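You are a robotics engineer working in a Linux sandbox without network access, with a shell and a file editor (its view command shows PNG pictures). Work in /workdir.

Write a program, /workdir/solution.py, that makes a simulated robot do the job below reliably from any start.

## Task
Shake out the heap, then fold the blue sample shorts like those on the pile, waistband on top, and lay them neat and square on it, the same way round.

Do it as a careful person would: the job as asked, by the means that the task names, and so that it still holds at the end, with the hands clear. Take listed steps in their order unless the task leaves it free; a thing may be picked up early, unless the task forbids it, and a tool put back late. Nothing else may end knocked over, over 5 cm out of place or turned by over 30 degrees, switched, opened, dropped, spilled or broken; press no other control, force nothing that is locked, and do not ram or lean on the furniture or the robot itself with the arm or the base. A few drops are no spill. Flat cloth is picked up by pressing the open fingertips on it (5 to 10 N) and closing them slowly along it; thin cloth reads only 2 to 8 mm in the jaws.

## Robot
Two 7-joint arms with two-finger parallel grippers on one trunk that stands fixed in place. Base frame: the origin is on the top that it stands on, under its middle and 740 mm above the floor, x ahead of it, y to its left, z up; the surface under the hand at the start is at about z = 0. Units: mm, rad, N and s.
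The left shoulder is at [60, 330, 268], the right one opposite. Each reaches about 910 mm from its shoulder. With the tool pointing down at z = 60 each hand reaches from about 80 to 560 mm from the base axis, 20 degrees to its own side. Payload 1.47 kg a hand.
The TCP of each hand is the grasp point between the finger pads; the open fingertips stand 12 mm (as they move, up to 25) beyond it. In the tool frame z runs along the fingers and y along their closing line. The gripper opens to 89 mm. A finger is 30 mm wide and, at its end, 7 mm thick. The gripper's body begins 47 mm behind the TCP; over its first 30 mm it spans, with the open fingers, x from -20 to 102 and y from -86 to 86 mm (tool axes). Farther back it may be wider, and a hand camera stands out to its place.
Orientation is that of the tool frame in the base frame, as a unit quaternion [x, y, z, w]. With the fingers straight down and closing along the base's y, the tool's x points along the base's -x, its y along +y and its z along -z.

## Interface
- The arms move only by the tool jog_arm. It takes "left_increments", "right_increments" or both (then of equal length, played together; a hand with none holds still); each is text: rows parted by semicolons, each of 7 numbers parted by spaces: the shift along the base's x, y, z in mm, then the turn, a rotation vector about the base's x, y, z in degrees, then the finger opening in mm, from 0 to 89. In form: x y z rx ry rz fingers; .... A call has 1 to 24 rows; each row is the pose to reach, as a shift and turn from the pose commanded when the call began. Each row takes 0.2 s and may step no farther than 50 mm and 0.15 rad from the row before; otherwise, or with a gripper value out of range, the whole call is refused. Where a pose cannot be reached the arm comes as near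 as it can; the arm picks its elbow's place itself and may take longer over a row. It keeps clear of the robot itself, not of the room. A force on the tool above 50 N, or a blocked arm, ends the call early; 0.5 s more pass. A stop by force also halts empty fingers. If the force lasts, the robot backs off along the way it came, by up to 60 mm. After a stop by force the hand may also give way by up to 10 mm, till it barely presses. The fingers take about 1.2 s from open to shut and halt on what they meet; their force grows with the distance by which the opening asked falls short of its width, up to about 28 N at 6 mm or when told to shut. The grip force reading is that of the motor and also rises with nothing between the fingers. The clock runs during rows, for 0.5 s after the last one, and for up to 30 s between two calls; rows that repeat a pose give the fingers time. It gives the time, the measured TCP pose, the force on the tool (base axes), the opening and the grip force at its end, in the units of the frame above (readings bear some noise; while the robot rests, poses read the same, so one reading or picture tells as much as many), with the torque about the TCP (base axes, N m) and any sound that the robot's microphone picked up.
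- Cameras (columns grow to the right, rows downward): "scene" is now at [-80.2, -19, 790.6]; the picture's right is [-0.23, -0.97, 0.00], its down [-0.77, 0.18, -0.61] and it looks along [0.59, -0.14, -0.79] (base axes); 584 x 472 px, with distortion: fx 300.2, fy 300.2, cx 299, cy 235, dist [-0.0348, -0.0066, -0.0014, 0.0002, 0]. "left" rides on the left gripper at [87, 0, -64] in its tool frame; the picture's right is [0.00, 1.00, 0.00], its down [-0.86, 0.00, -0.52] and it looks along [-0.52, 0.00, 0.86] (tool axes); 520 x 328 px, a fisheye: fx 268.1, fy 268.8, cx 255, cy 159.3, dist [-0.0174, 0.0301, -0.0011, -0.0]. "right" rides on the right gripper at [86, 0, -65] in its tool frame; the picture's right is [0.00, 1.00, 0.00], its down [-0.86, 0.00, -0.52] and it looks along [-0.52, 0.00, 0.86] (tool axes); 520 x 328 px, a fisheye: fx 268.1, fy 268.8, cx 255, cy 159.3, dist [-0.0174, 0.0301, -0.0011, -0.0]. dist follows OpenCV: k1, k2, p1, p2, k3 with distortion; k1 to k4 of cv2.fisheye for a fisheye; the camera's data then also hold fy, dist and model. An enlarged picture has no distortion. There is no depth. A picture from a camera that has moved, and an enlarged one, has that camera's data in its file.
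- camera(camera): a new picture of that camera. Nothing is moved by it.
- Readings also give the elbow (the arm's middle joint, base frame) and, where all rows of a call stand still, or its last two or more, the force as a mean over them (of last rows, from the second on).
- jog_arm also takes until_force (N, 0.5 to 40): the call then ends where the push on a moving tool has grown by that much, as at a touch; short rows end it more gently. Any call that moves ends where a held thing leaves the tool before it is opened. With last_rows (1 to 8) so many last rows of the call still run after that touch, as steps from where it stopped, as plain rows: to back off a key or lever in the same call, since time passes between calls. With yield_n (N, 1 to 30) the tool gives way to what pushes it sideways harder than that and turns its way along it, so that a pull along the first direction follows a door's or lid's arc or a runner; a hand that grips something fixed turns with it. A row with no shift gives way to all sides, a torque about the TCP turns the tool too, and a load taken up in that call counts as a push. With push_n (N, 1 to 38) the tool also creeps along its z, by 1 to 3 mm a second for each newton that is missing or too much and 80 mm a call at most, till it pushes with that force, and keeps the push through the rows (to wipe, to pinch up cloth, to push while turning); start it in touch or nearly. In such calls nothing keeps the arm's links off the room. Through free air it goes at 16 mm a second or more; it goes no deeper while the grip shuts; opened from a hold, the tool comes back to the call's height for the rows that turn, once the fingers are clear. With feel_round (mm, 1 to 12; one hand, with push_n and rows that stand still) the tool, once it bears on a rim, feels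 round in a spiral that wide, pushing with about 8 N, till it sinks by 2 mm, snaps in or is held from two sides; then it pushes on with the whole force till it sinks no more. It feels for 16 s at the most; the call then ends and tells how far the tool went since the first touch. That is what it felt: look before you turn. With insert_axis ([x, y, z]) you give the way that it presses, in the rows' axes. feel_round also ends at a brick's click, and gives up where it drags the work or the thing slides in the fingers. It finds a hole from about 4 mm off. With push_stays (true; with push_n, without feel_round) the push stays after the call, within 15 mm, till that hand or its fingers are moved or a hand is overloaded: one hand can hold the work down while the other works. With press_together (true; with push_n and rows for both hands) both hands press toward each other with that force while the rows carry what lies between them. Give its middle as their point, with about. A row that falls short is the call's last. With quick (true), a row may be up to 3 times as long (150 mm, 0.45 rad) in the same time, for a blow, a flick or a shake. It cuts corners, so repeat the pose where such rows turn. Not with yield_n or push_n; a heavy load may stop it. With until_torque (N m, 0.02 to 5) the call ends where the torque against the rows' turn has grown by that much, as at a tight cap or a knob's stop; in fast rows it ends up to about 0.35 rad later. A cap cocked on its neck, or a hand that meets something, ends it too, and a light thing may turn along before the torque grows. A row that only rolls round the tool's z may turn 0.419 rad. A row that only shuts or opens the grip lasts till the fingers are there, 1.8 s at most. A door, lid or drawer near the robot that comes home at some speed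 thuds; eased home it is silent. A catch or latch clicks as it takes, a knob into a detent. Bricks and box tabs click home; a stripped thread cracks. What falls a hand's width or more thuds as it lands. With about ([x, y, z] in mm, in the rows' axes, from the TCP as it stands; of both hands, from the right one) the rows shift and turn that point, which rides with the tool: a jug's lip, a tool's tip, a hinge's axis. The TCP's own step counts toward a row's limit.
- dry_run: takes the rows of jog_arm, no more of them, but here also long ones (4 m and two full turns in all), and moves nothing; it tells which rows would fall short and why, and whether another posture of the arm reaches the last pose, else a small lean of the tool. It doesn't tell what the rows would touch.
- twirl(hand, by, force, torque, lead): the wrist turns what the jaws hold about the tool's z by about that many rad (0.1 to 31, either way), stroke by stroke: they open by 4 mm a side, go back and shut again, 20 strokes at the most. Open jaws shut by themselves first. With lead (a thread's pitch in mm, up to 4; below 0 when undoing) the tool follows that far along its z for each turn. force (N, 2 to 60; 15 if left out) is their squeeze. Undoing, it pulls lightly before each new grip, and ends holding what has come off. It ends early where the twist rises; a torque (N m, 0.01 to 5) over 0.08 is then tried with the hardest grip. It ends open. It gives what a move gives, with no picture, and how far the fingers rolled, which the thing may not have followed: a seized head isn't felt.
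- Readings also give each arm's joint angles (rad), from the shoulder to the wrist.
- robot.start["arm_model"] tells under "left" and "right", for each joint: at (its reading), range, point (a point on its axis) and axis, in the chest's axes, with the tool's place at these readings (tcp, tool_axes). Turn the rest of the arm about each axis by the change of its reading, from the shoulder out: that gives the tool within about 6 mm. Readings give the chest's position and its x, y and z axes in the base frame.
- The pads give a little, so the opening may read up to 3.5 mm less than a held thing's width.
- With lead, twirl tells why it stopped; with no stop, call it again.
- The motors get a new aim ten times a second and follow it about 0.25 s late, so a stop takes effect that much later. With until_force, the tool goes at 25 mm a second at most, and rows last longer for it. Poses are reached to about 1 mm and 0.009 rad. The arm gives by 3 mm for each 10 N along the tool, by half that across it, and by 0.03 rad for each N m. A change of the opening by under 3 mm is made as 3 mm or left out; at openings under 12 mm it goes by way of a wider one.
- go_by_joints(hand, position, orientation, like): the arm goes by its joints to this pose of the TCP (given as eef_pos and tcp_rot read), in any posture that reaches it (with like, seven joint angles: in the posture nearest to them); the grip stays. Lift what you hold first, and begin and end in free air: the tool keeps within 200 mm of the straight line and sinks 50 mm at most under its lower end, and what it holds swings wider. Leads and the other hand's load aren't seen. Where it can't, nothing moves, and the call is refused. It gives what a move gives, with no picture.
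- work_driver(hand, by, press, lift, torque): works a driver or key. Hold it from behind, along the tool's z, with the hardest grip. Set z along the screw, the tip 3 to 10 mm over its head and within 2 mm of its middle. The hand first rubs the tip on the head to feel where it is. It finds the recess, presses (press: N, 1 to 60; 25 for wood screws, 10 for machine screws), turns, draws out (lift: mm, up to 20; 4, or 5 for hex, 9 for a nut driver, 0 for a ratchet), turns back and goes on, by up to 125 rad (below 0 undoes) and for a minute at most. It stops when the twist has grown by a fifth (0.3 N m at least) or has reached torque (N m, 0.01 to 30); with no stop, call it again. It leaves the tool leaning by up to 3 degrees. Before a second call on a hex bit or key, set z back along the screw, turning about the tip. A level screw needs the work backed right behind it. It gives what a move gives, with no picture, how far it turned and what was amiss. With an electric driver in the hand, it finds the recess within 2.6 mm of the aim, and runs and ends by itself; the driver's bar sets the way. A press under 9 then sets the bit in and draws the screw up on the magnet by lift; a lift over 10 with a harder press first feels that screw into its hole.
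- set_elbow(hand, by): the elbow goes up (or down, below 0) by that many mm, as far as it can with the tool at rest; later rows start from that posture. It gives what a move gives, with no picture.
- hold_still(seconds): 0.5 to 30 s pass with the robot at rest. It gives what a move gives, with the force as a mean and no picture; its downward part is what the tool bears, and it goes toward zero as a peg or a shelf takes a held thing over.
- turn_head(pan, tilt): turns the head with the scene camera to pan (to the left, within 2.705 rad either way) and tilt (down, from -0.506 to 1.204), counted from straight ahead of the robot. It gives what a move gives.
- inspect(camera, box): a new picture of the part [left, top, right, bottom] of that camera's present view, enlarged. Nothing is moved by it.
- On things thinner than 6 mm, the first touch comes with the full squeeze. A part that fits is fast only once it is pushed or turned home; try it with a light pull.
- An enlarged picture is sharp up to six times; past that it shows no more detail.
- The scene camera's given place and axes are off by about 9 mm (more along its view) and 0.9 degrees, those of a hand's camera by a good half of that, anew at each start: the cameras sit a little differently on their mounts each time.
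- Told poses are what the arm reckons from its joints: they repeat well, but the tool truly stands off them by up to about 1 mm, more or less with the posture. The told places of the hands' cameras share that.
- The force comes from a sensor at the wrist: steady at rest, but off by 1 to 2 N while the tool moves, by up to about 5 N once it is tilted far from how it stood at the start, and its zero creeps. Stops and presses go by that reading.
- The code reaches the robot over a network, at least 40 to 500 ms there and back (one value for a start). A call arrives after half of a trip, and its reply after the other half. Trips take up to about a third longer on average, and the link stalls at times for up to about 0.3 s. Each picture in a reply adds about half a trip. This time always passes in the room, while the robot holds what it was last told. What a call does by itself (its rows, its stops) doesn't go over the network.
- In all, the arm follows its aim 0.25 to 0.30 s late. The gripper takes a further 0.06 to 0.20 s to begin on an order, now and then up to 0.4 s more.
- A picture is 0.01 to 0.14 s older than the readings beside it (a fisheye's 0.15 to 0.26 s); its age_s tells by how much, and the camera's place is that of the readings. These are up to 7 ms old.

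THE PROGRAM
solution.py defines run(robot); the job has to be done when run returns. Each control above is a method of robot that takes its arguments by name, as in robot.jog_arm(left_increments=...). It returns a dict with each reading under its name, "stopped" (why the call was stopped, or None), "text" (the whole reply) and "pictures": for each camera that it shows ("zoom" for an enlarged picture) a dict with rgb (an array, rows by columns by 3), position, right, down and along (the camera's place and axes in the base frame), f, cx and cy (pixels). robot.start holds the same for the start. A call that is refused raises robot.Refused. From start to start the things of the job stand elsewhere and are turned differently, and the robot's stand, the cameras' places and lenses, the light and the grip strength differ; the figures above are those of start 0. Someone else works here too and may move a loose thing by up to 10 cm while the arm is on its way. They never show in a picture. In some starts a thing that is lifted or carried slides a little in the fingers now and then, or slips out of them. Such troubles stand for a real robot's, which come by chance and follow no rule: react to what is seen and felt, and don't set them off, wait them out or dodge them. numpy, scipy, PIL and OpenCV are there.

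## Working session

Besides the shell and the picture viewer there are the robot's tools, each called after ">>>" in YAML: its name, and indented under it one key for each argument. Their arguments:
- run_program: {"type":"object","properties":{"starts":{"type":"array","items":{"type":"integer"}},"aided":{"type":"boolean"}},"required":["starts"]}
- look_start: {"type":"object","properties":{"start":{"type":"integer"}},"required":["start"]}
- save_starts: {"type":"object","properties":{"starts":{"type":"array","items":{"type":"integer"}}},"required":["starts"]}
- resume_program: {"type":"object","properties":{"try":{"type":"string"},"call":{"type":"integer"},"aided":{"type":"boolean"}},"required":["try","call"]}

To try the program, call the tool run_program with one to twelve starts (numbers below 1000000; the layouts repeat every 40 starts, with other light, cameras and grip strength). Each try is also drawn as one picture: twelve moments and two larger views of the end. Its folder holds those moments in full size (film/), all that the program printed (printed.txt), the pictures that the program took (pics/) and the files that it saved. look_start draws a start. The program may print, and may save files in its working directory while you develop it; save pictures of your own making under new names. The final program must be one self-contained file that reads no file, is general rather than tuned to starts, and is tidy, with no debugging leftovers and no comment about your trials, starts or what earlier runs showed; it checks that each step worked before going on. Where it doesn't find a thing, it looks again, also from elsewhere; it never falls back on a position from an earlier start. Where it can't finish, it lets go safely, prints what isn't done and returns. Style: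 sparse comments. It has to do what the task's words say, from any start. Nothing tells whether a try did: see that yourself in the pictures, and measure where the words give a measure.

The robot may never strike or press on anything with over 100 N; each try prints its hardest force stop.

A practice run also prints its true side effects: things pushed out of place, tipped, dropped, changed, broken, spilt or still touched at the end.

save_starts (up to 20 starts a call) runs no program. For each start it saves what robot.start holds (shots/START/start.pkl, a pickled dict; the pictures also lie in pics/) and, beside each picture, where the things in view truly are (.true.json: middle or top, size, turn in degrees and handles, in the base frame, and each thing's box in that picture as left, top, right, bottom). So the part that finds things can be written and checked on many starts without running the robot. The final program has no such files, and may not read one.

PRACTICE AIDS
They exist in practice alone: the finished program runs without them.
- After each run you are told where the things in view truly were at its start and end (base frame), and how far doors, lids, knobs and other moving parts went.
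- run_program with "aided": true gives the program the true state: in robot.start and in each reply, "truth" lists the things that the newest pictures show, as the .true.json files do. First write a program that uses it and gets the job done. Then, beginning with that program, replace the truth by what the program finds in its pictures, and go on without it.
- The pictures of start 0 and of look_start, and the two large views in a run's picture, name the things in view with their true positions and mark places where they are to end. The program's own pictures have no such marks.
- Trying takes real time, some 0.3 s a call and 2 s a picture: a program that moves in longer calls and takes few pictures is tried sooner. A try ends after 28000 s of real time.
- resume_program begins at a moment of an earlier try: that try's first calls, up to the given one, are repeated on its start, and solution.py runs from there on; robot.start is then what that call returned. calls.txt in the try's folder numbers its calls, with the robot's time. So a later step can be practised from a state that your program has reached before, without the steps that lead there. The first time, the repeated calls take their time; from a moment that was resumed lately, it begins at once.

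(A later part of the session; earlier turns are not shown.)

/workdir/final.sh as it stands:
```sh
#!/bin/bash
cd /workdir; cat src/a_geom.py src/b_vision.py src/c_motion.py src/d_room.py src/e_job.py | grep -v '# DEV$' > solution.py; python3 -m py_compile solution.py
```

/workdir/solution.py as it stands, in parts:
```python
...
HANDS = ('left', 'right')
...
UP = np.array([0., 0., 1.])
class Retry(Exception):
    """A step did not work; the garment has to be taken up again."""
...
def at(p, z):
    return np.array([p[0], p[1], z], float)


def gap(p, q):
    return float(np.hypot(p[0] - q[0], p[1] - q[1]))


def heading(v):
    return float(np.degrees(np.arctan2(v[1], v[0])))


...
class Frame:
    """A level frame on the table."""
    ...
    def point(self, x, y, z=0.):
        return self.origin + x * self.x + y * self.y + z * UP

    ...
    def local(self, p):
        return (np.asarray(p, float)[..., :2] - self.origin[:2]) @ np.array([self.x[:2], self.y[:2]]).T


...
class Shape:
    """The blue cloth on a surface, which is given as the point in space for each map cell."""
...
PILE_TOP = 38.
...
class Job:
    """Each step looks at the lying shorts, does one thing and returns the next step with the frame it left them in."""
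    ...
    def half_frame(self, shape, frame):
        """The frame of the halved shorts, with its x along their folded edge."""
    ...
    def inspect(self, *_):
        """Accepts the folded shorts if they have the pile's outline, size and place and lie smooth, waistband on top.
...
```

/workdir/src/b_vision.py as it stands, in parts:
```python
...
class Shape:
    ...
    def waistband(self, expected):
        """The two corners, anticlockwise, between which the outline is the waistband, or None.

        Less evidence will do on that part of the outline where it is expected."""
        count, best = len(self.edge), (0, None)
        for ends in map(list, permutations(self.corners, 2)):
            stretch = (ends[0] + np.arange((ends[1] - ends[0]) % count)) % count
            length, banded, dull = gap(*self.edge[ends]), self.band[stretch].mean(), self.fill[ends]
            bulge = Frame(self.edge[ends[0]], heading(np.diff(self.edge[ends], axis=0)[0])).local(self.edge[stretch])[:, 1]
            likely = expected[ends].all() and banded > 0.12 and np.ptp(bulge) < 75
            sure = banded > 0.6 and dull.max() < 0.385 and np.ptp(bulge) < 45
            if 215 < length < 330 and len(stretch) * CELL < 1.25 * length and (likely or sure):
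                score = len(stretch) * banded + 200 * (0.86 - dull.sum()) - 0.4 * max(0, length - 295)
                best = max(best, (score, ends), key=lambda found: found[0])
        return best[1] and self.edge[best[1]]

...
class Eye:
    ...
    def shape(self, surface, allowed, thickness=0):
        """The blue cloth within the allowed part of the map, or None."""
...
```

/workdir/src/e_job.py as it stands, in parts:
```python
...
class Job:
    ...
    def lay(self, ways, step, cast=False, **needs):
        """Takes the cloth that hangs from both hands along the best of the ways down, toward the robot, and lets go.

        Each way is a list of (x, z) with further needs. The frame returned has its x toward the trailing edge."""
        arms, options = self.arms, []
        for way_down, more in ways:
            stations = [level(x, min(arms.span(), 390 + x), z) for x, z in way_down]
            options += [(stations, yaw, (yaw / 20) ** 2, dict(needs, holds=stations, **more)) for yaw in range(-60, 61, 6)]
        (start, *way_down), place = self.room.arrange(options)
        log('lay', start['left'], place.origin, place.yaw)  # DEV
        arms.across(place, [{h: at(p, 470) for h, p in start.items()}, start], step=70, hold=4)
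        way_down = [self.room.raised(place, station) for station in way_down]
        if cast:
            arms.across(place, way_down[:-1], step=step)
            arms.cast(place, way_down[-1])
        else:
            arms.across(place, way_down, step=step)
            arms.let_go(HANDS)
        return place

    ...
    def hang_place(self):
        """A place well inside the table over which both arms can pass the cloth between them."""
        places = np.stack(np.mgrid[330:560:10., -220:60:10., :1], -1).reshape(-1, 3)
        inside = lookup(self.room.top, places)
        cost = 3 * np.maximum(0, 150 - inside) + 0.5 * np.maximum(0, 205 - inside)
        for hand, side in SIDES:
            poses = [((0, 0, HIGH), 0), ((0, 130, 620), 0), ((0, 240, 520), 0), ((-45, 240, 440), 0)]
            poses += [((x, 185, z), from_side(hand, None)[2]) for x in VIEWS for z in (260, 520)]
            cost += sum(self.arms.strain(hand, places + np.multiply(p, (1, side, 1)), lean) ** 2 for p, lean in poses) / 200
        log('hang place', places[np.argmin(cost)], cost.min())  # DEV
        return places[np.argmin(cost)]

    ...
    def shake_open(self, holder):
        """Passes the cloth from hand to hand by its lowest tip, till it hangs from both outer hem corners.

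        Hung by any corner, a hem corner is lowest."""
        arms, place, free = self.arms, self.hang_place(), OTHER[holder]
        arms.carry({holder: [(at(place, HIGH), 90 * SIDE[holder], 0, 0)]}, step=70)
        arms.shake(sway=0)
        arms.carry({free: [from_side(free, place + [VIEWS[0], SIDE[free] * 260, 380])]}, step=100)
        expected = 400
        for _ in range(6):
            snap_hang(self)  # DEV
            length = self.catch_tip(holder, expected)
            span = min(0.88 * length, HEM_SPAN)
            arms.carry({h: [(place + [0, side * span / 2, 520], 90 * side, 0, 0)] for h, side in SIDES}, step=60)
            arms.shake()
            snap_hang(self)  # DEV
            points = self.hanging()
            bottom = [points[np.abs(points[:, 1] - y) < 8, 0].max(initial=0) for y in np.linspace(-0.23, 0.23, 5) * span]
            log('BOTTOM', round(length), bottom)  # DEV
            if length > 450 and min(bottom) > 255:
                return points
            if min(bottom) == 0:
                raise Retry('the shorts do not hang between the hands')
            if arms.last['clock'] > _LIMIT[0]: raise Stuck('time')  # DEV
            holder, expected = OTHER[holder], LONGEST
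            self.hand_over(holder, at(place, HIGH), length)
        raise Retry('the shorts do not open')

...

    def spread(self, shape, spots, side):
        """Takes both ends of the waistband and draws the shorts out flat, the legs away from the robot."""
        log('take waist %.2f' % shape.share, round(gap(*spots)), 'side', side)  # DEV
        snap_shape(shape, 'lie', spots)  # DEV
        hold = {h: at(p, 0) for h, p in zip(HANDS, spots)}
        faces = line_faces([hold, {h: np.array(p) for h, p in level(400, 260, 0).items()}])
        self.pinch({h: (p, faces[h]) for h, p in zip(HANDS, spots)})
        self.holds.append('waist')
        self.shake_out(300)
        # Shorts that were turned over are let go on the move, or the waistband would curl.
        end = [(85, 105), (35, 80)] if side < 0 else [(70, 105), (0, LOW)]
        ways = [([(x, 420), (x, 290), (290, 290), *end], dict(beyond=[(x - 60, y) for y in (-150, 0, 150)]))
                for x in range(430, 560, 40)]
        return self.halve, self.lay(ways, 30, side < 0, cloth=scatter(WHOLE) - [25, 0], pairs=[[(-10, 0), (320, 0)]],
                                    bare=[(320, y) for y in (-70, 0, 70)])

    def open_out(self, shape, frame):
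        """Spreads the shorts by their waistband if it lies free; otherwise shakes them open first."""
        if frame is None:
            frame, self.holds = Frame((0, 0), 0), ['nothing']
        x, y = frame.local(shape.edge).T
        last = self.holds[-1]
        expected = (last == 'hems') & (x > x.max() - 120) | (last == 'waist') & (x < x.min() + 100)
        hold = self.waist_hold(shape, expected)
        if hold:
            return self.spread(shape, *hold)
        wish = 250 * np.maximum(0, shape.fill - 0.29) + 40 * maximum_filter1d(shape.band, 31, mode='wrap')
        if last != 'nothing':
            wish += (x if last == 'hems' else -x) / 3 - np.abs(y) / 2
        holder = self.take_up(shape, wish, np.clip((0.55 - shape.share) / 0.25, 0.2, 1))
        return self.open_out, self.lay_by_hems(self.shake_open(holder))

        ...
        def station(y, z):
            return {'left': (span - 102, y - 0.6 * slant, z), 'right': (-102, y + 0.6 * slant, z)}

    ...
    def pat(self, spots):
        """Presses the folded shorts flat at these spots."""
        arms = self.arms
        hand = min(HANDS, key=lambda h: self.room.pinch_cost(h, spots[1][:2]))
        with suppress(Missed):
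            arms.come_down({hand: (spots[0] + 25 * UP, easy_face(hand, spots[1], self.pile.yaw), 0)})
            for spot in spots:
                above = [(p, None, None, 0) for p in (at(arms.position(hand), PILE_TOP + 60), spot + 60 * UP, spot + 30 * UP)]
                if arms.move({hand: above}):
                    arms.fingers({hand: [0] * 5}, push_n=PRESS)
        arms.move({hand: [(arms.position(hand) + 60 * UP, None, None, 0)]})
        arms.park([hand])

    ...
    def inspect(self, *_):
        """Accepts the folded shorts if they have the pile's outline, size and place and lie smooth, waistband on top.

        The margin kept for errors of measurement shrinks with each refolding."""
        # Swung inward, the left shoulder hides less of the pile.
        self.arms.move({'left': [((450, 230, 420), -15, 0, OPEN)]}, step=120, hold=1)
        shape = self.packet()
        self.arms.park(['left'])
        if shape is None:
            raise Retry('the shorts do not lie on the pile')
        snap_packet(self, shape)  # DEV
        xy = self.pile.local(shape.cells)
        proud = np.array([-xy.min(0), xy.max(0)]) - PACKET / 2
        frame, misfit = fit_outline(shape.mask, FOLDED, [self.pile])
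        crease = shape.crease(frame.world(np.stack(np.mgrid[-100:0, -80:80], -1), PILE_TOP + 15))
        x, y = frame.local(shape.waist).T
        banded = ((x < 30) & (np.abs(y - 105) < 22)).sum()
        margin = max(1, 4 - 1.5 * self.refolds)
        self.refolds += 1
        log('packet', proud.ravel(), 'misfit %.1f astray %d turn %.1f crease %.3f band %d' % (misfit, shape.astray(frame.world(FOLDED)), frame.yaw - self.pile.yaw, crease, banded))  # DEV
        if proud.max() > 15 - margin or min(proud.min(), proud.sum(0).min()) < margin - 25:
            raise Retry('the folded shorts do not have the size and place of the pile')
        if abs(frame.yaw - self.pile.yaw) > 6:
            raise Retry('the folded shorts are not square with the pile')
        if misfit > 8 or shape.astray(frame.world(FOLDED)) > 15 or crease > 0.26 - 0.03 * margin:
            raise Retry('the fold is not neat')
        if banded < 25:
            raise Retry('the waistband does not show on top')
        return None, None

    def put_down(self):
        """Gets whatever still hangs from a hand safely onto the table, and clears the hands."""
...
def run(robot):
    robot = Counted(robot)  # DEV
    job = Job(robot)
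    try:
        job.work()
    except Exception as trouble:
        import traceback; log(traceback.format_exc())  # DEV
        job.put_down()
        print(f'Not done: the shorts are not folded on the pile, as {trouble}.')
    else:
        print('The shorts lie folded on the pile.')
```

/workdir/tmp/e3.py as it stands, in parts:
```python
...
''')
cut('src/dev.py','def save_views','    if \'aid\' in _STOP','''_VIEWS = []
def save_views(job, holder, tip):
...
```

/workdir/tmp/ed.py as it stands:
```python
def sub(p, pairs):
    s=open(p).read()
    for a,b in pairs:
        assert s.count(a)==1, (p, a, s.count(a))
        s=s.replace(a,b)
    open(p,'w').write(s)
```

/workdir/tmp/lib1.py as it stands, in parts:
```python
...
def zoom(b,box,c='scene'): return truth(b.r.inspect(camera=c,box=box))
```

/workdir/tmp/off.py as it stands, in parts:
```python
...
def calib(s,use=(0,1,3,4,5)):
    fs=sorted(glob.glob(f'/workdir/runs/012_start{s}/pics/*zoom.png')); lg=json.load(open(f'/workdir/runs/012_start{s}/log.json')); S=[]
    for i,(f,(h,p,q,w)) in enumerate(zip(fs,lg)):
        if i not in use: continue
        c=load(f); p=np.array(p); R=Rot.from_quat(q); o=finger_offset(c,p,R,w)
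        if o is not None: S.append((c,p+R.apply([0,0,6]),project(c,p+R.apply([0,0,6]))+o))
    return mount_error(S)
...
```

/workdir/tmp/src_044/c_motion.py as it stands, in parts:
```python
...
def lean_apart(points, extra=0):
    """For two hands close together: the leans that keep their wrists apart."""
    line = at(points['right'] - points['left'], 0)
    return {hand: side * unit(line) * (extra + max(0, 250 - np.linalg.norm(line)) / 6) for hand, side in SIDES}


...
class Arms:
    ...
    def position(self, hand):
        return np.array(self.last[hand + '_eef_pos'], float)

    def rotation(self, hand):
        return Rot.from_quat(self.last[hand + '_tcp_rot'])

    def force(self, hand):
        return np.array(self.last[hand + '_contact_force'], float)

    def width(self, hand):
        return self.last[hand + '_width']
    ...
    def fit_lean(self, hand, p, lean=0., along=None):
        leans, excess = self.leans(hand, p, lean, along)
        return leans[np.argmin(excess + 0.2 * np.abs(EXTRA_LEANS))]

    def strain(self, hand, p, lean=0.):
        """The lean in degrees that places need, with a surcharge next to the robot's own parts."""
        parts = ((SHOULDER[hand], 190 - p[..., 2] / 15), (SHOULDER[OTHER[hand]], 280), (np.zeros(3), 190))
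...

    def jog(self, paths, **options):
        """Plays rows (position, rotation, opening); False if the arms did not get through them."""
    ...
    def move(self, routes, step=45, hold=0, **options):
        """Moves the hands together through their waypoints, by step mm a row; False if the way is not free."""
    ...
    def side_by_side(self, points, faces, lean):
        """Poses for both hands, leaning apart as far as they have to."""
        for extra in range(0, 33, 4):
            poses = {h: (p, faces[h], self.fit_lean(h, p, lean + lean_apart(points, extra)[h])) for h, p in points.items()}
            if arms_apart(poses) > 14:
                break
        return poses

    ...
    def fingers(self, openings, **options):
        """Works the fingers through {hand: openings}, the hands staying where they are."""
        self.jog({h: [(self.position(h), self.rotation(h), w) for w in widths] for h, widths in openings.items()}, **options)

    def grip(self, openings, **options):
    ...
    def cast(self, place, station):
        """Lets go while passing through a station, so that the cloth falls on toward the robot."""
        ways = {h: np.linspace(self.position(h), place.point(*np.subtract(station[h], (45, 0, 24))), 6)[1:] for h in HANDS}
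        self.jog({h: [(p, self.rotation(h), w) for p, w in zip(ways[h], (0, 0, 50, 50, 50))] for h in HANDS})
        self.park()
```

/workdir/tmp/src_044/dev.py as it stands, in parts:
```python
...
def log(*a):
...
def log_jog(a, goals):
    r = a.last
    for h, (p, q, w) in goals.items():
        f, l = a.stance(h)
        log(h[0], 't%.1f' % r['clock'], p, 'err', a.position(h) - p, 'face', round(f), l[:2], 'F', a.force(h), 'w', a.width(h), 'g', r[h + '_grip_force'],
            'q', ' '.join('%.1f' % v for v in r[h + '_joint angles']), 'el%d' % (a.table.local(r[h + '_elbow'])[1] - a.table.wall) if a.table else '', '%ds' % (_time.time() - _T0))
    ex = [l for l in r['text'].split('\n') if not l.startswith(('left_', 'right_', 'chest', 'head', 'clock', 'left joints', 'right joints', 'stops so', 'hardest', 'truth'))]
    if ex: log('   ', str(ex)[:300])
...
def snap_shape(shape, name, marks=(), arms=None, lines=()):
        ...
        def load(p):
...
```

```bash
cd /workdir; python3 - <<'E'
import sys; sys.path.insert(0,'tmp')
from ed import sub
sub('src/b_vision.py',[
("""            bulge = Frame(self.edge[ends[0]], heading(np.diff(self.edge[ends], axis=0)[0])).local(self.edge[stretch])[:, 1]
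            likely = expected[ends].all() and banded > 0.12 and np.ptp(bulge) < 75
            sure = banded > 0.6 and dull.max() < 0.385 and np.ptp(bulge) < 45
""","""            first, second = self.edge[ends]
            bulge = np.ptp(Frame(first, heading(second - first)).local(self.edge[stretch])[:, 1])
            likely = expected[ends].all() and banded > 0.12 and bulge < 75
            sure = banded > 0.6 and dull.max() < 0.385 and bulge < 45
"""),
])
sub('src/c_motion.py',[
("""    def force(self, hand):
        return np.array(self.last[hand + '_contact_force'], float)

""",""),
("""            poses = {h: (p, faces[h], self.fit_lean(h, p, lean + lean_apart(points, extra)[h])) for h, p in points.items()}
""","""            apart = lean_apart(points, extra)
            poses = {h: (p, faces[h], self.fit_lean(h, p, lean + apart[h])) for h, p in points.items()}
"""),
("""        self.jog({h: [(self.position(h), self.rotation(h), w) for w in widths] for h, widths in openings.items()}, **options)
""","""        self.jog({h: [(self.position(h), self.rotation(h), w) for w in openings[h]] for h in openings}, **options)
"""),
("""        ways = {h: np.linspace(self.position(h), place.point(*np.subtract(station[h], (45, 0, 24))), 6)[1:] for h in HANDS}
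""","""        ends = {h: place.point(*np.subtract(station[h], (45, 0, 24))) for h in HANDS}
        ways = {h: np.linspace(self.position(h), ends[h], 6)[1:] for h in HANDS}
"""),
])
sub('src/dev.py',[("a.force(h)","np.array(r[h + '_contact_force'])")])
sub('src/e_job.py',[
("""            options += [(stations, yaw, (yaw / 20) ** 2, dict(needs, holds=stations, **more)) for yaw in range(-60, 61, 6)]
""","""            all_needs = dict(needs, holds=stations, **more)
            options += [(stations, yaw, (yaw / 20) ** 2, all_needs) for yaw in range(-60, 61, 6)]
"""),
("""            cost += sum(self.arms.strain(hand, places + np.multiply(p, (1, side, 1)), lean) ** 2 for p, lean in poses) / 200
""","""            for p, lean in poses:
                cost += self.arms.strain(hand, places + np.multiply(p, (1, side, 1)), lean) ** 2 / 200
"""),
("""            bottom = [points[np.abs(points[:, 1] - y) < 8, 0].max(initial=0) for y in np.linspace(-0.23, 0.23, 5) * span]
""","""            depth, offset = points.T
            bottom = [depth[np.abs(offset - y) < 8].max(initial=0) for y in np.linspace(-0.23, 0.23, 5) * span]
"""),
("""                above = [(p, None, None, 0) for p in (at(arms.position(hand), PILE_TOP + 60), spot + 60 * UP, spot + 30 * UP)]
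                if arms.move({hand: above}):
""","""                hop = at(arms.position(hand), PILE_TOP + 60), spot + 60 * UP, spot + 30 * UP
                if arms.move({hand: [(p, None, None, 0) for p in hop]}):
"""),
("    def spread(self, shape, spots, side):","    def spread(self, spots, side):"),
("""        log('take waist %.2f' % shape.share, round(gap(*spots)), 'side', side)  # DEV
        snap_shape(shape, 'lie', spots)  # DEV
""",""),
("""            return self.spread(shape, *hold)
""","""            log('take waist %.2f' % shape.share, round(gap(*hold[0])), 'side', hold[1])  # DEV
            snap_shape(shape, 'lie', hold[0])  # DEV
            return self.spread(*hold)
"""),
("""            raise Retry('the waistband does not show on top')
        return None, None
""","""            raise Retry('the waistband does not show on top')
        print('The shorts lie folded on the pile and measure {:.0f} by {:.0f} mm.'.format(*np.ptp(xy, axis=0)))
        return None, None
"""),
("""    else:
        print('The shorts lie folded on the pile.')
""",""),
])
E
./final.sh; awk 'length>120{print FILENAME": "FNR": "$0}' solution.py; tail -75 solution.py; cat tmp/t8.py | head -40
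```

```text
        return self.eye.shape(surface, self.room.pile > -90, thickness=18)

    def inspect(self, *_):
        """Accepts the folded shorts if they have the pile's outline, size and place and lie smooth, waistband on top.

        The margin kept for errors of measurement shrinks with each refolding."""
        # Swung inward, the left shoulder hides less of the pile.
        self.arms.move({'left': [((450, 230, 420), -15, 0, OPEN)]}, step=120, hold=1)
        shape = self.packet()
        self.arms.park(['left'])
        if shape is None:
            raise Retry('the shorts do not lie on the pile')
        xy = self.pile.local(shape.cells)
        proud = np.array([-xy.min(0), xy.max(0)]) - PACKET / 2
        frame, misfit = fit_outline(shape.mask, FOLDED, [self.pile])
        crease = shape.crease(frame.world(np.stack(np.mgrid[-100:0, -80:80], -1), PILE_TOP + 15))
        x, y = frame.local(shape.waist).T
        banded = ((x < 30) & (np.abs(y - 105) < 22)).sum()
        margin = max(1, 4 - 1.5 * self.refolds)
        self.refolds += 1
        if proud.max() > 15 - margin or min(proud.min(), proud.sum(0).min()) < margin - 25:
            raise Retry('the folded shorts do not have the size and place of the pile')
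        if abs(frame.yaw - self.pile.yaw) > 6:
            raise Retry('the folded shorts are not square with the pile')
        if misfit > 8 or shape.astray(frame.world(FOLDED)) > 15 or crease > 0.26 - 0.03 * margin:
            raise Retry('the fold is not neat')
        if banded < 25:
            raise Retry('the waistband does not show on top')
        print('The shorts lie folded on the pile and measure {:.0f} by {:.0f} mm.'.format(*np.ptp(xy, axis=0)))
        return None, None

    def put_down(self):
        """Gets whatever still hangs from a hand safely onto the table, and clears the hands."""
        arms = self.arms
        for _ in range(3):
            holding = [h for h in HANDS if arms.holds(h)]
            if all(arms.position(h)[2] < 130 and lookup(self.room.top, arms.position(h)) > 0 for h in holding):
                break
            hand = max(holding, key=lambda h: arms.position(h)[2])
            with suppress(Retry, self.robot.Refused):
                arms.let_go([OTHER[hand]])
                arms.lift(max(400, arms.position(hand)[2]))
                needs = dict(under=[(0, 0)], bare=[(-60, 0), (60, 0), (0, -60), (0, 60)], holds=[{hand: (0, 0, 100)}])
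                _, place = self.room.arrange([(None, 0, 0, needs)], near=(420, -150))
                arms.carry({hand: [(place.point(0, 0, z), bearing(hand, place.origin), 0, 0) for z in (600, 110)]})
        with suppress(self.robot.Refused):
            arms.let_go(HANDS)

    def work(self):
        self.get_ready()
        step, frame, misses = self.open_out, None, 0
        for _ in range(MAX_STEPS):
            self.search(self.survey, 'the pile')
            try:
                step, frame = step(self.lying(), frame)
                misses = 0
            except (Retry, self.robot.Refused) as trouble:
                print(f'Trying again: {trouble}.')
                misses += 1
                lies_open = step == self.halve and not self.arms.shut()
                self.put_down()
                if not isinstance(trouble, Missed) or misses > 2:
                    step, frame = self.open_out, frame if lies_open else None
            if step is None:
                return
        raise Stuck('the shorts did not come to lie neatly')


def run(robot):
    job = Job(robot)
    try:
        job.work()
    except Exception as trouble:
        job.put_down()
        print(f'Not done: the shorts are not folded on the pile, as {trouble}.')
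exec(open('/workdir/tmp/t6.py').read().split("if __name__=='__main__':\n  for s")[0])
import time as T
for s in [int(a) for a in sys.argv[1:]]:
    j=synth(s); out=[]; log=lambda *a:out.append(' '.join(map(str,a))[:60]) if a[0][:5] in('BLOCK','arran','lay') else None
    mins=[]
    def log_jog(a,g): mins.append((arms_apart({h:(a.position(h),*a.stance(h)) for h in HANDS}),max(np.linalg.norm(a.stance(h)[1]) for h in HANDS),a.position('right')[1]))
    t0=T.time()
    try:
        pl=j.hang_place()
        j.arms.move({h: [(pl + [0, side * 240, 520], 90 * side, 0, 0)] for h, side in SIDES}); mins.clear()
        f=j.lay_by_hems(np.array([(d,y) for d in range(40,370,5) for y in range(-170,171,5)]))
        out.append('\n   ')
        j.spread(type('S',(),{'share':1}),np.array([f.point(TRAIL-24,y)[:2] for y in (125,-125)]),-1)
    except Retry as e: out.append('RETRY '+str(e))
    m=np.array(mins); print(s,' | '.join(out),'apart %d lean %d ry %d'%(m[:,0].min(),m[:,1].max(),m[:,2].min()),'%.1fs'%(T.time()-t0))
```

```bash
cd /workdir; cat > tmp/ins.py <<'E'
import sys,glob,pickle
sys.path.insert(0,'/workdir')
from solution import *
from scipy.ndimage import map_coordinates
dec=lambda c:{**c,'rgb':cv2.imdecode(c['rgb'],1)}
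def get(f):
    d=pickle.load(open(f,'rb')); mask=np.unpackbits(d['mask'])[:560*650].reshape(560,650)>0
    S=d['surface']; ij=np.indices((560,650))/4
    surface=np.dstack([map_coordinates(S[...,k],ij,order=1,mode='nearest') for k in range(3)])
    return Shape(mask,surface,dec(d['cam']),[dec(t) for t in d['tiles']]),d
class A:
    def move(s,*a,**k): pass
    park=move
class R: start=None
for f in sorted(glob.glob('/workdir/runs/04[14]*/v*_end.pkl')):
    sh,d=get(f); j=Job(R); j.arms=A(); j.pile=Frame(*d['pile']); j.packet=lambda:sh
    print(f[14:],end=' ')
    try: j.inspect()
    except Retry as e: print('RETRY',e)
for f in sorted(glob.glob('/workdir/runs/04[14]*/v*_half.pkl')):
    sh,d=get(f); j=Job(R)
    try: j.half_frame(sh,Frame(*d['frame']))
    except Retry as e: print(f[14:],'RETRY',e)
E
python3 tmp/ins.py; sed -i 's/j.spread(type(.S.,(),{.share.:1}),/j.spread(/' tmp/t8.py; python3 tmp/t8.py 0 2
```

```text
041_start144/v17_end.pkl RETRY the folded shorts do not have the size and place of the pile
041_start144/v34_end.pkl The shorts lie folded on the pile and measure 246 by 227 mm.
041_start145/v17_end.pkl The shorts lie folded on the pile and measure 249 by 222 mm.
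041_start146/v26_end.pkl RETRY the folded shorts do not have the size and place of the pile
041_start147/v17_end.pkl The shorts lie folded on the pile and measure 244 by 232 mm.
041_start148/v17_end.pkl The shorts lie folded on the pile and measure 264 by 232 mm.
041_start150/v18_end.pkl The shorts lie folded on the pile and measure 247 by 224 mm.
041_start151/v17_end.pkl The shorts lie folded on the pile and measure 243 by 218 mm.
041_start152/v23_end.pkl The shorts lie folded on the pile and measure 240 by 225 mm.
041_start153/v29_end.pkl RETRY the folded shorts do not have the size and place of the pile
041_start155/v20_end.pkl The shorts lie folded on the pile and measure 250 by 227 mm.
044_start156/v17_end.pkl The shorts lie folded on the pile and measure 239 by 225 mm.
044_start157/v21_end.pkl The shorts lie folded on the pile and measure 253 by 232 mm.
044_start158/v28_end.pkl The shorts lie folded on the pile and measure 247 by 227 mm.
044_start159/v19_end.pkl The shorts lie folded on the pile and measure 245 by 228 mm.
044_start160/v17_end.pkl RETRY the folded shorts do not have the size and place of the pile
044_start162/v21_end.pkl The shorts lie folded on the pile and measure 255 by 236 mm.
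044_start163/v39_end.pkl The shorts lie folded on the pile and measure 251 by 227 mm.
044_start172/v17_end.pkl RETRY the folded shorts do not have the size and place of the pile
044_start173/v31_end.pkl RETRY the folded shorts do not have the size and place of the pile
044_start174/v21_end.pkl RETRY the fold is not neat
044_start186/v17_end.pkl The shorts lie folded on the pile and measure 238 by 224 mm.
044_start189/v17_end.pkl The shorts lie folded on the pile and measure 251 by 232 mm.
041_start153/v16_half.pkl RETRY the halves do not lie on each other
041_start154/v15_half.pkl RETRY the halves do not lie on each other
044_start163/v15_half.pkl RETRY the halves do not lie on each other
044_start174/v19_half.pkl RETRY the halves do not lie on each other
0 arrange 47 [{' [ 295. -170.    0.] 12.0 | lay (500, 240.0, 420) [ 295. -170.    0.] 12.0 | 
    | arrange 1 Non [460. -65.   0.] 10.0 | arrange 44 [{' [ 340. -260.    0.] 42.0 | lay (470, 149.99933633186515, 420) [ 340. -260.    0.] 42.0 apart 86 lean 45 ry -440 7.1s
2 arrange 7 [{' [250. -20.   0.] 0.0 | lay (380, 240.0, 420) [250. -20.   0.] 0.0 | 
    | arrange 0 Non [370. -80.   0.] 0.0 | arrange 14 [{' [190. -50.   0.] 0.0 | lay (430, 150.0, 420) [190. -50.   0.] 0.0 apart 86 lean 16 ry -440 7.1s
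```

>>> run_program:
  starts: [200,201,202,203,204,205,206,207,208,209,210,211]
  aided: false

```text
start 200: the program ran to its end; ended at 569 s after 299 calls; force stops 0; side effects: none; picture: runs/045_start200/film.png
truly, at the start (base frame, mm): blue sample shorts middle [486.0, -188.0, 32.0], its own corners (two of the hem, then the upper outer ends) [[429.0, -188.0, 1.0], [538.0, -258.0, 2.0], [548.0, -199.0, 2.0], [459.0, -96.0, 1.0]], the middle of its top edge [565.0, -115.0, 4.0], 23% lying open; folded shorts middle [239.0, 113.0, 30.0], turned 153.0 degrees; folded shorts middle [242.0, 105.0, 14.0], turned 151.0 degrees; sample board middle [241.0, 107.0, 3.0], turned 152.0 degrees; graded nest leaflet middle [541.0, -827.0, 120.0], turned 135.0 degrees
truly, at the end (base frame, mm): blue sample shorts middle [254.0, 114.0, 48.0], its own corners (two of the hem, then the upper outer ends) [[102.0, 140.0, 52.0], [121.0, 145.0, 43.0], [156.0, 51.0, 56.0], [186.0, 13.0, 53.0]], the middle of its top edge [275.0, -38.0, 54.0], 32% lying open
Trying again: the folded shorts do not have the size and place of the pile.
The shorts lie folded on the pile and measure 250 by 230 mm.

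start 201: the program ran to its end; ended at 245 s after 153 calls; force stops 0; side effects: none; picture: runs/045_start201/film.png
truly, at the start (base frame, mm): blue sample shorts middle [524.0, -145.0, 28.0], its own corners (two of the hem, then the upper outer ends) [[550.0, -164.0, 1.0], [476.0, -103.0, 1.0], [491.0, -102.0, 15.0], [528.0, -97.0, 1.0]], the middle of its top edge [455.0, -101.0, 41.0], 24% lying open; folded shorts middle [234.0, 144.0, 30.0], turned 150.0 degrees; folded shorts middle [236.0, 136.0, 14.0], turned 148.0 degrees; graded nest leaflet middle [577.0, -791.0, 120.0], turned 135.0 degrees; sample board middle [236.0, 138.0, 3.0], turned 149.0 degrees
truly, at the end (base frame, mm): blue sample shorts middle [254.0, 138.0, 48.0], its own corners (two of the hem, then the upper outer ends) [[115.0, 136.0, 52.0], [100.0, 180.0, 39.0], [160.0, 77.0, 59.0], [177.0, 44.0, 45.0]], the middle of its top edge [285.0, -15.0, 57.0], 32% lying open
The shorts lie folded on the pile and measure 263 by 226 mm.

start 202: the program ran to its end; ended at 421 s after 248 calls; force stops 0; side effects: none; picture: runs/045_start202/film.png
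truly, at the start (base frame, mm): blue sample shorts middle [317.0, -167.0, 28.0], its own corners (two of the hem, then the upper outer ends) [[313.0, -135.0, 1.0], [321.0, -231.0, 1.0], [310.0, -221.0, 15.0], [281.0, -198.0, 1.0]], the middle of its top edge [335.0, -247.0, 41.0], 24% lying open
truly, at the end (base frame, mm): blue sample shorts middle [386.0, 281.0, 48.0], its own corners (two of the hem, then the upper outer ends) [[348.0, 411.0, 49.0], [326.0, 392.0, 51.0], [260.0, 300.0, 30.0], [274.0, 324.0, 56.0]], the middle of its top edge [275.0, 171.0, 66.0], 32% lying open; folded shorts middle [378.0, 301.0, 30.0], turned 93.0 degrees; folded shorts middle [371.0, 295.0, 14.0], turned 90.0 degrees; sample board middle [371.0, 296.0, 3.0], turned 91.0 degrees
Trying again: the halves do not lie on each other.
The shorts lie folded on the pile and measure 244 by 231 mm.

start 203: the program ran to its end; ended at 269 s after 163 calls; force stops 0; side effects: none; picture: runs/045_start203/film.png
truly, at the start (base frame, mm): blue sample shorts middle [311.0, -177.0, 32.0], its own corners (two of the hem, then the upper outer ends) [[271.0, -136.0, 1.0], [299.0, -263.0, 2.0], [348.0, -228.0, 2.0], [358.0, -92.0, 1.0]], the middle of its top edge [419.0, -180.0, 4.0], 23% lying open; folded shorts middle [306.0, 154.0, 30.0], turned 82.0 degrees; folded shorts middle [299.0, 148.0, 14.0], turned 80.0 degrees; sample board middle [301.0, 149.0, 3.0], turned 81.0 degrees
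truly, at the end (base frame, mm): blue sample shorts middle [314.0, 141.0, 47.0], its own corners (two of the hem, then the upper outer ends) [[294.0, 282.0, 46.0], [267.0, 266.0, 41.0], [183.0, 168.0, 35.0], [198.0, 198.0, 58.0]], the middle of its top edge [189.0, 52.0, 67.0], 33% lying open
The shorts lie folded on the pile and measure 253 by 232 mm.

start 204: the program ran to its end; ended at 256 s after 160 calls; force stops 0; side effects: none; picture: runs/045_start204/film.png
truly, at the start (base frame, mm): blue sample shorts middle [325.0, -163.0, 32.0], its own corners (two of the hem, then the upper outer ends) [[365.0, -204.0, 1.0], [337.0, -77.0, 2.0], [288.0, -112.0, 2.0], [278.0, -248.0, 1.0]], the middle of its top edge [217.0, -160.0, 4.0], 23% lying open; folded shorts middle [306.0, 280.0, 30.0], turned 74.0 degrees; folded shorts middle [299.0, 276.0, 14.0], turned 72.0 degrees
truly, at the end (base frame, mm): blue sample shorts middle [305.0, 263.0, 47.0], its own corners (two of the hem, then the upper outer ends) [[315.0, 409.0, 47.0], [289.0, 399.0, 42.0], [195.0, 319.0, 29.0], [197.0, 328.0, 61.0]], the middle of its top edge [161.0, 197.0, 66.0], 33% lying open; folded shorts middle [308.0, 279.0, 30.0], turned 75.0 degrees; folded shorts middle [300.0, 275.0, 14.0], turned 72.0 degrees; sample board middle [301.0, 277.0, 3.0], turned 73.0 degrees
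The shorts lie folded on the pile and measure 255 by 231 mm.

start 205: the program ran to its end; ended at 602 s after 342 calls; force stops 0; side effects: none; picture: runs/045_start205/film.png
truly, at the start (base frame, mm): blue sample shorts middle [522.0, -133.0, 32.0], its own corners (two of the hem, then the upper outer ends) [[579.0, -134.0, 1.0], [470.0, -64.0, 2.0], [460.0, -123.0, 2.0], [549.0, -226.0, 1.0]], the middle of its top edge [443.0, -207.0, 4.0], 23% lying open; folded shorts middle [288.0, 97.0, 30.0], turned 146.0 degrees; folded shorts middle [290.0, 89.0, 14.0], turned 143.0 degrees; sample board middle [290.0, 91.0, 3.0], turned 145.0 degrees
truly, at the end (base frame, mm): blue sample shorts middle [307.0, 95.0, 47.0], its own corners (two of the hem, then the upper outer ends) [[167.0, 150.0, 38.0], [169.0, 130.0, 47.0], [219.0, 0.0, 40.0], [209.0, 29.0, 57.0]], the middle of its top edge [326.0, -60.0, 65.0], 32% lying open
Trying again: the folded shorts do not have the size and place of the pile.
The shorts lie folded on the pile and measure 261 by 228 mm.

start 206: the program ran to its end; ended at 241 s after 153 calls; force stops 0; side effects: none; picture: runs/045_start206/film.png
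truly, at the start (base frame, mm): blue sample shorts middle [317.0, -167.0, 28.0], its own corners (two of the hem, then the upper outer ends) [[313.0, -135.0, 1.0], [321.0, -231.0, 1.0], [310.0, -221.0, 15.0], [281.0, -198.0, 1.0]], the middle of its top edge [335.0, -247.0, 41.0], 24% lying open; folded shorts middle [399.0, 283.0, 30.0], turned 100.0 degrees; folded shorts middle [394.0, 276.0, 14.0], turned 98.0 degrees; sample board middle [395.0, 278.0, 3.0], turned 99.0 degrees
truly, at the end (base frame, mm): blue sample shorts middle [411.0, 258.0, 48.0], its own corners (two of the hem, then the upper outer ends) [[350.0, 384.0, 39.0], [347.0, 375.0, 47.0], [287.0, 278.0, 38.0], [296.0, 282.0, 58.0]], the middle of its top edge [309.0, 133.0, 52.0], 30% lying open; folded shorts middle [400.0, 284.0, 30.0], turned 100.0 degrees; folded shorts middle [395.0, 276.0, 14.0], turned 98.0 degrees; sample board middle [395.0, 278.0, 3.0], turned 99.0 degrees
The shorts lie folded on the pile and measure 243 by 229 mm.

start 207: the program ran to its end; ended at 262 s after 157 calls; force stops 0; side effects: none; picture: runs/045_start207/film.png
truly, at the start (base frame, mm): blue sample shorts middle [325.0, -163.0, 32.0], its own corners (two of the hem, then the upper outer ends) [[365.0, -204.0, 1.0], [337.0, -77.0, 2.0], [288.0, -112.0, 2.0], [278.0, -248.0, 1.0]], the middle of its top edge [217.0, -160.0, 4.0], 23% lying open; folded shorts middle [325.0, 227.0, 30.0], turned 66.0 degrees; folded shorts middle [317.0, 224.0, 14.0], turned 63.0 degrees; sample board middle [319.0, 224.0, 3.0], turned 65.0 degrees
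truly, at the end (base frame, mm): blue sample shorts middle [322.0, 209.0, 48.0], its own corners (two of the hem, then the upper outer ends) [[311.0, 350.0, 38.0], [339.0, 356.0, 39.0], [235.0, 292.0, 62.0], [219.0, 269.0, 35.0]], the middle of its top edge [172.0, 156.0, 59.0], 32% lying open; folded shorts middle [326.0, 225.0, 30.0], turned 66.0 degrees; folded shorts middle [318.0, 223.0, 14.0], turned 64.0 degrees; sample board middle [319.0, 224.0, 3.0], turned 65.0 degrees
The shorts lie folded on the pile and measure 252 by 224 mm.

start 208: the program ran to its end; ended at 255 s after 157 calls; force stops 0; side effects: none; picture: runs/045_start208/film.png
truly, at the start (base frame, mm): blue sample shorts middle [489.0, -179.0, 28.0], its own corners (two of the hem, then the upper outer ends) [[515.0, -199.0, 1.0], [441.0, -137.0, 1.0], [456.0, -137.0, 15.0], [493.0, -131.0, 1.0]], the middle of its top edge [420.0, -136.0, 41.0], 24% lying open; folded shorts middle [214.0, 167.0, 30.0], turned 135.0 degrees; folded shorts middle [214.0, 159.0, 14.0], turned 133.0 degrees; sample board middle [214.0, 161.0, 3.0], turned 134.0 degrees
truly, at the end (base frame, mm): blue sample shorts middle [226.0, 165.0, 48.0], its own corners (two of the hem, then the upper outer ends) [[86.0, 211.0, 42.0], [98.0, 242.0, 37.0], [118.0, 123.0, 68.0], [120.0, 118.0, 47.0]], the middle of its top edge [211.0, 8.0, 39.0], 31% lying open
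The shorts lie folded on the pile and measure 251 by 227 mm.

start 209: the program ran to its end; ended at 313 s after 153 calls; force stops 0; side effects: none; picture: runs/045_start209/film.png
truly, at the start (base frame, mm): blue sample shorts middle [522.0, -134.0, 32.0], its own corners (two of the hem, then the upper outer ends) [[579.0, -134.0, 1.0], [469.0, -64.0, 2.0], [460.0, -123.0, 2.0], [548.0, -226.0, 1.0]], the middle of its top edge [443.0, -207.0, 4.0], 23% lying open; folded shorts middle [255.0, 119.0, 30.0], turned 116.0 degrees; folded shorts middle [252.0, 111.0, 14.0], turned 113.0 degrees; sample board middle [253.0, 112.0, 3.0], turned 115.0 degrees
truly, at the end (base frame, mm): blue sample shorts middle [264.0, 109.0, 47.0], its own corners (two of the hem, then the upper outer ends) [[174.0, 228.0, 45.0], [156.0, 199.0, 44.0], [140.0, 87.0, 39.0], [147.0, 82.0, 66.0]], the middle of its top edge [206.0, -43.0, 56.0], 32% lying open
The shorts lie folded on the pile and measure 257 by 225 mm.

start 210: the program ran to its end; ended at 310 s after 153 calls; force stops 0; side effects: none; picture: runs/045_start210/film.png
truly, at the start (base frame, mm): blue sample shorts middle [311.0, -177.0, 32.0], its own corners (two of the hem, then the upper outer ends) [[271.0, -136.0, 1.0], [299.0, -263.0, 2.0], [348.0, -228.0, 2.0], [358.0, -92.0, 1.0]], the middle of its top edge [419.0, -181.0, 4.0], 23% lying open; folded shorts middle [301.0, 263.0, 30.0], turned 67.0 degrees
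truly, at the end (base frame, mm): blue sample shorts middle [302.0, 238.0, 48.0], its own corners (two of the hem, then the upper outer ends) [[307.0, 377.0, 39.0], [307.0, 379.0, 60.0], [177.0, 283.0, 45.0], [216.0, 319.0, 57.0]], the middle of its top edge [165.0, 180.0, 70.0], 31% lying open; folded shorts middle [303.0, 261.0, 30.0], turned 67.0 degrees; folded shorts middle [295.0, 258.0, 14.0], turned 65.0 degrees; sample board middle [296.0, 260.0, 3.0], turned 66.0 degrees
The shorts lie folded on the pile and measure 252 by 227 mm.

start 211: the program ran to its end; ended at 1252 s after 765 calls; force stops 0; side effects: none; picture: runs/045_start211/film.png
truly, at the start (base frame, mm): blue sample shorts middle [484.0, -177.0, 28.0], its own corners (two of the hem, then the upper outer ends) [[458.0, -157.0, 1.0], [532.0, -219.0, 1.0], [517.0, -219.0, 15.0], [480.0, -225.0, 1.0]], the middle of its top edge [553.0, -220.0, 41.0], 24% lying open; graded nest leaflet middle [543.0, -826.0, 120.0], turned 135.0 degrees; folded shorts middle [214.0, 157.0, 30.0], turned 159.0 degrees; folded shorts middle [217.0, 149.0, 14.0], turned 156.0 degrees; sample board middle [217.0, 151.0, 3.0], turned 158.0 degrees
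truly, at the end (base frame, mm): blue sample shorts middle [225.0, 163.0, 47.0], its own corners (two of the hem, then the upper outer ends) [[87.0, 175.0, 31.0], [81.0, 166.0, 43.0], [157.0, 51.0, 31.0], [153.0, 76.0, 62.0]], the middle of its top edge [274.0, 21.0, 61.0], 32% lying open
Trying again: the folded shorts do not have the size and place of the pile.
Trying again: the cloth slipped out of the fingers.
Trying again: the folded shorts do not have the size and place of the pile.
Trying again: the folded shorts do not have the size and place of the pile.
The shorts lie folded on the pile and measure 247 by 233 mm.
```

```bash
cd /workdir; cp solution.py tmp/solution_045.py; ls runs/045_start200 runs/045_start200/film; ls runs/045_start200/pics | tail -12; python3 -c "
import cv2;print(cv2.imread('runs/045_start200/film.png').shape)"; tail -8 runs/045_start200/calls.txt | cut -c1-200
```

```text
runs/045_start200:
calls.txt
film
film.png
pics
printed.txt
solution.py

runs/045_start200/film:
00_0s.png
01_27s.png
02_49s.png
03_90s.png
04_117s.png
05_169s.png
06_206s.png
07_273s.png
08_334s.png
09_438s.png
10_507s.png
11_569s.png
304_scene.json
304_scene.png
331_scene.json
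331_scene.png
332_zoom.json
332_zoom.png
333_zoom.json
333_zoom.png
335_zoom.json
335_zoom.png
336_zoom.json
336_zoom.png
(1000, 1280, 3)
292 561.5 s jog_arm
293 561.8 s camera
294 562.3 s inspect
295 563.0 s inspect
296 565.6 s jog_arm
297 565.9 s inspect
298 566.3 s inspect
299 568.5 s jog_arm
```

View /workdir/runs/045_start200/film.png

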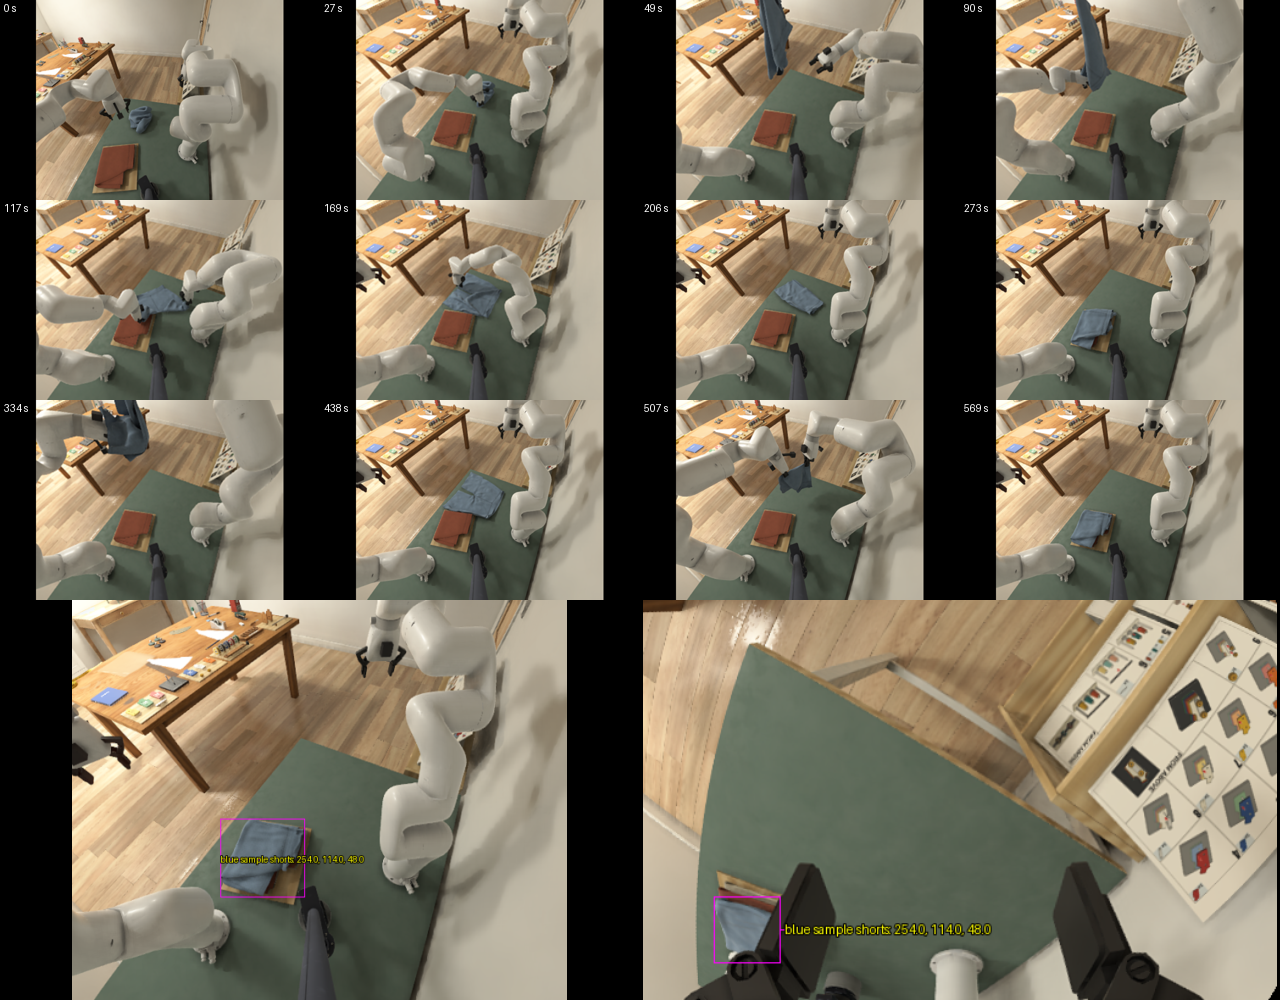

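```bash
cd /workdir; cat > tmp/fin.py <<'E'
import sys,glob,cv2,numpy as np
ims=[]
for d in sorted(glob.glob(f'/workdir/runs/{sys.argv[1]}_start*')):
    fs=sorted(glob.glob(d+'/pics/*zoom.png'))
    # the last wide close-up: the one that follows the last arm move
    calls=[l.split()[-1] for l in open(d+'/calls.txt') if l.strip()]
    n=0
    for c in calls[-2::-1]:
        if c!='inspect': break
        n+=1
    im=cv2.imread(fs[-n]); im=cv2.resize(im,(520,int(520*im.shape[0]/im.shape[1])),interpolation=cv2.INTER_AREA)
    im=np.clip(im*(170/np.percentile(im,85)),0,255).astype(np.uint8)
    o=np.zeros((470,520,3),np.uint8); o[:min(470,len(im))]=im[:470]
    cv2.putText(o,d.split('start')[-1],(5,30),0,1,(0,255,255),2); ims.append(o)
for k in range(0,len(ims),6):
    p=ims[k:k+6]; p+=[p[0]*0]*(6-len(p))
    cv2.imwrite('/workdir/tmp/%s.jpg'%'ab'[k//6],np.vstack([np.hstack(p[:3]),np.hstack(p[3:])]),[1,92])
E
python3 tmp/fin.py 045
```

```text
(no output)
```

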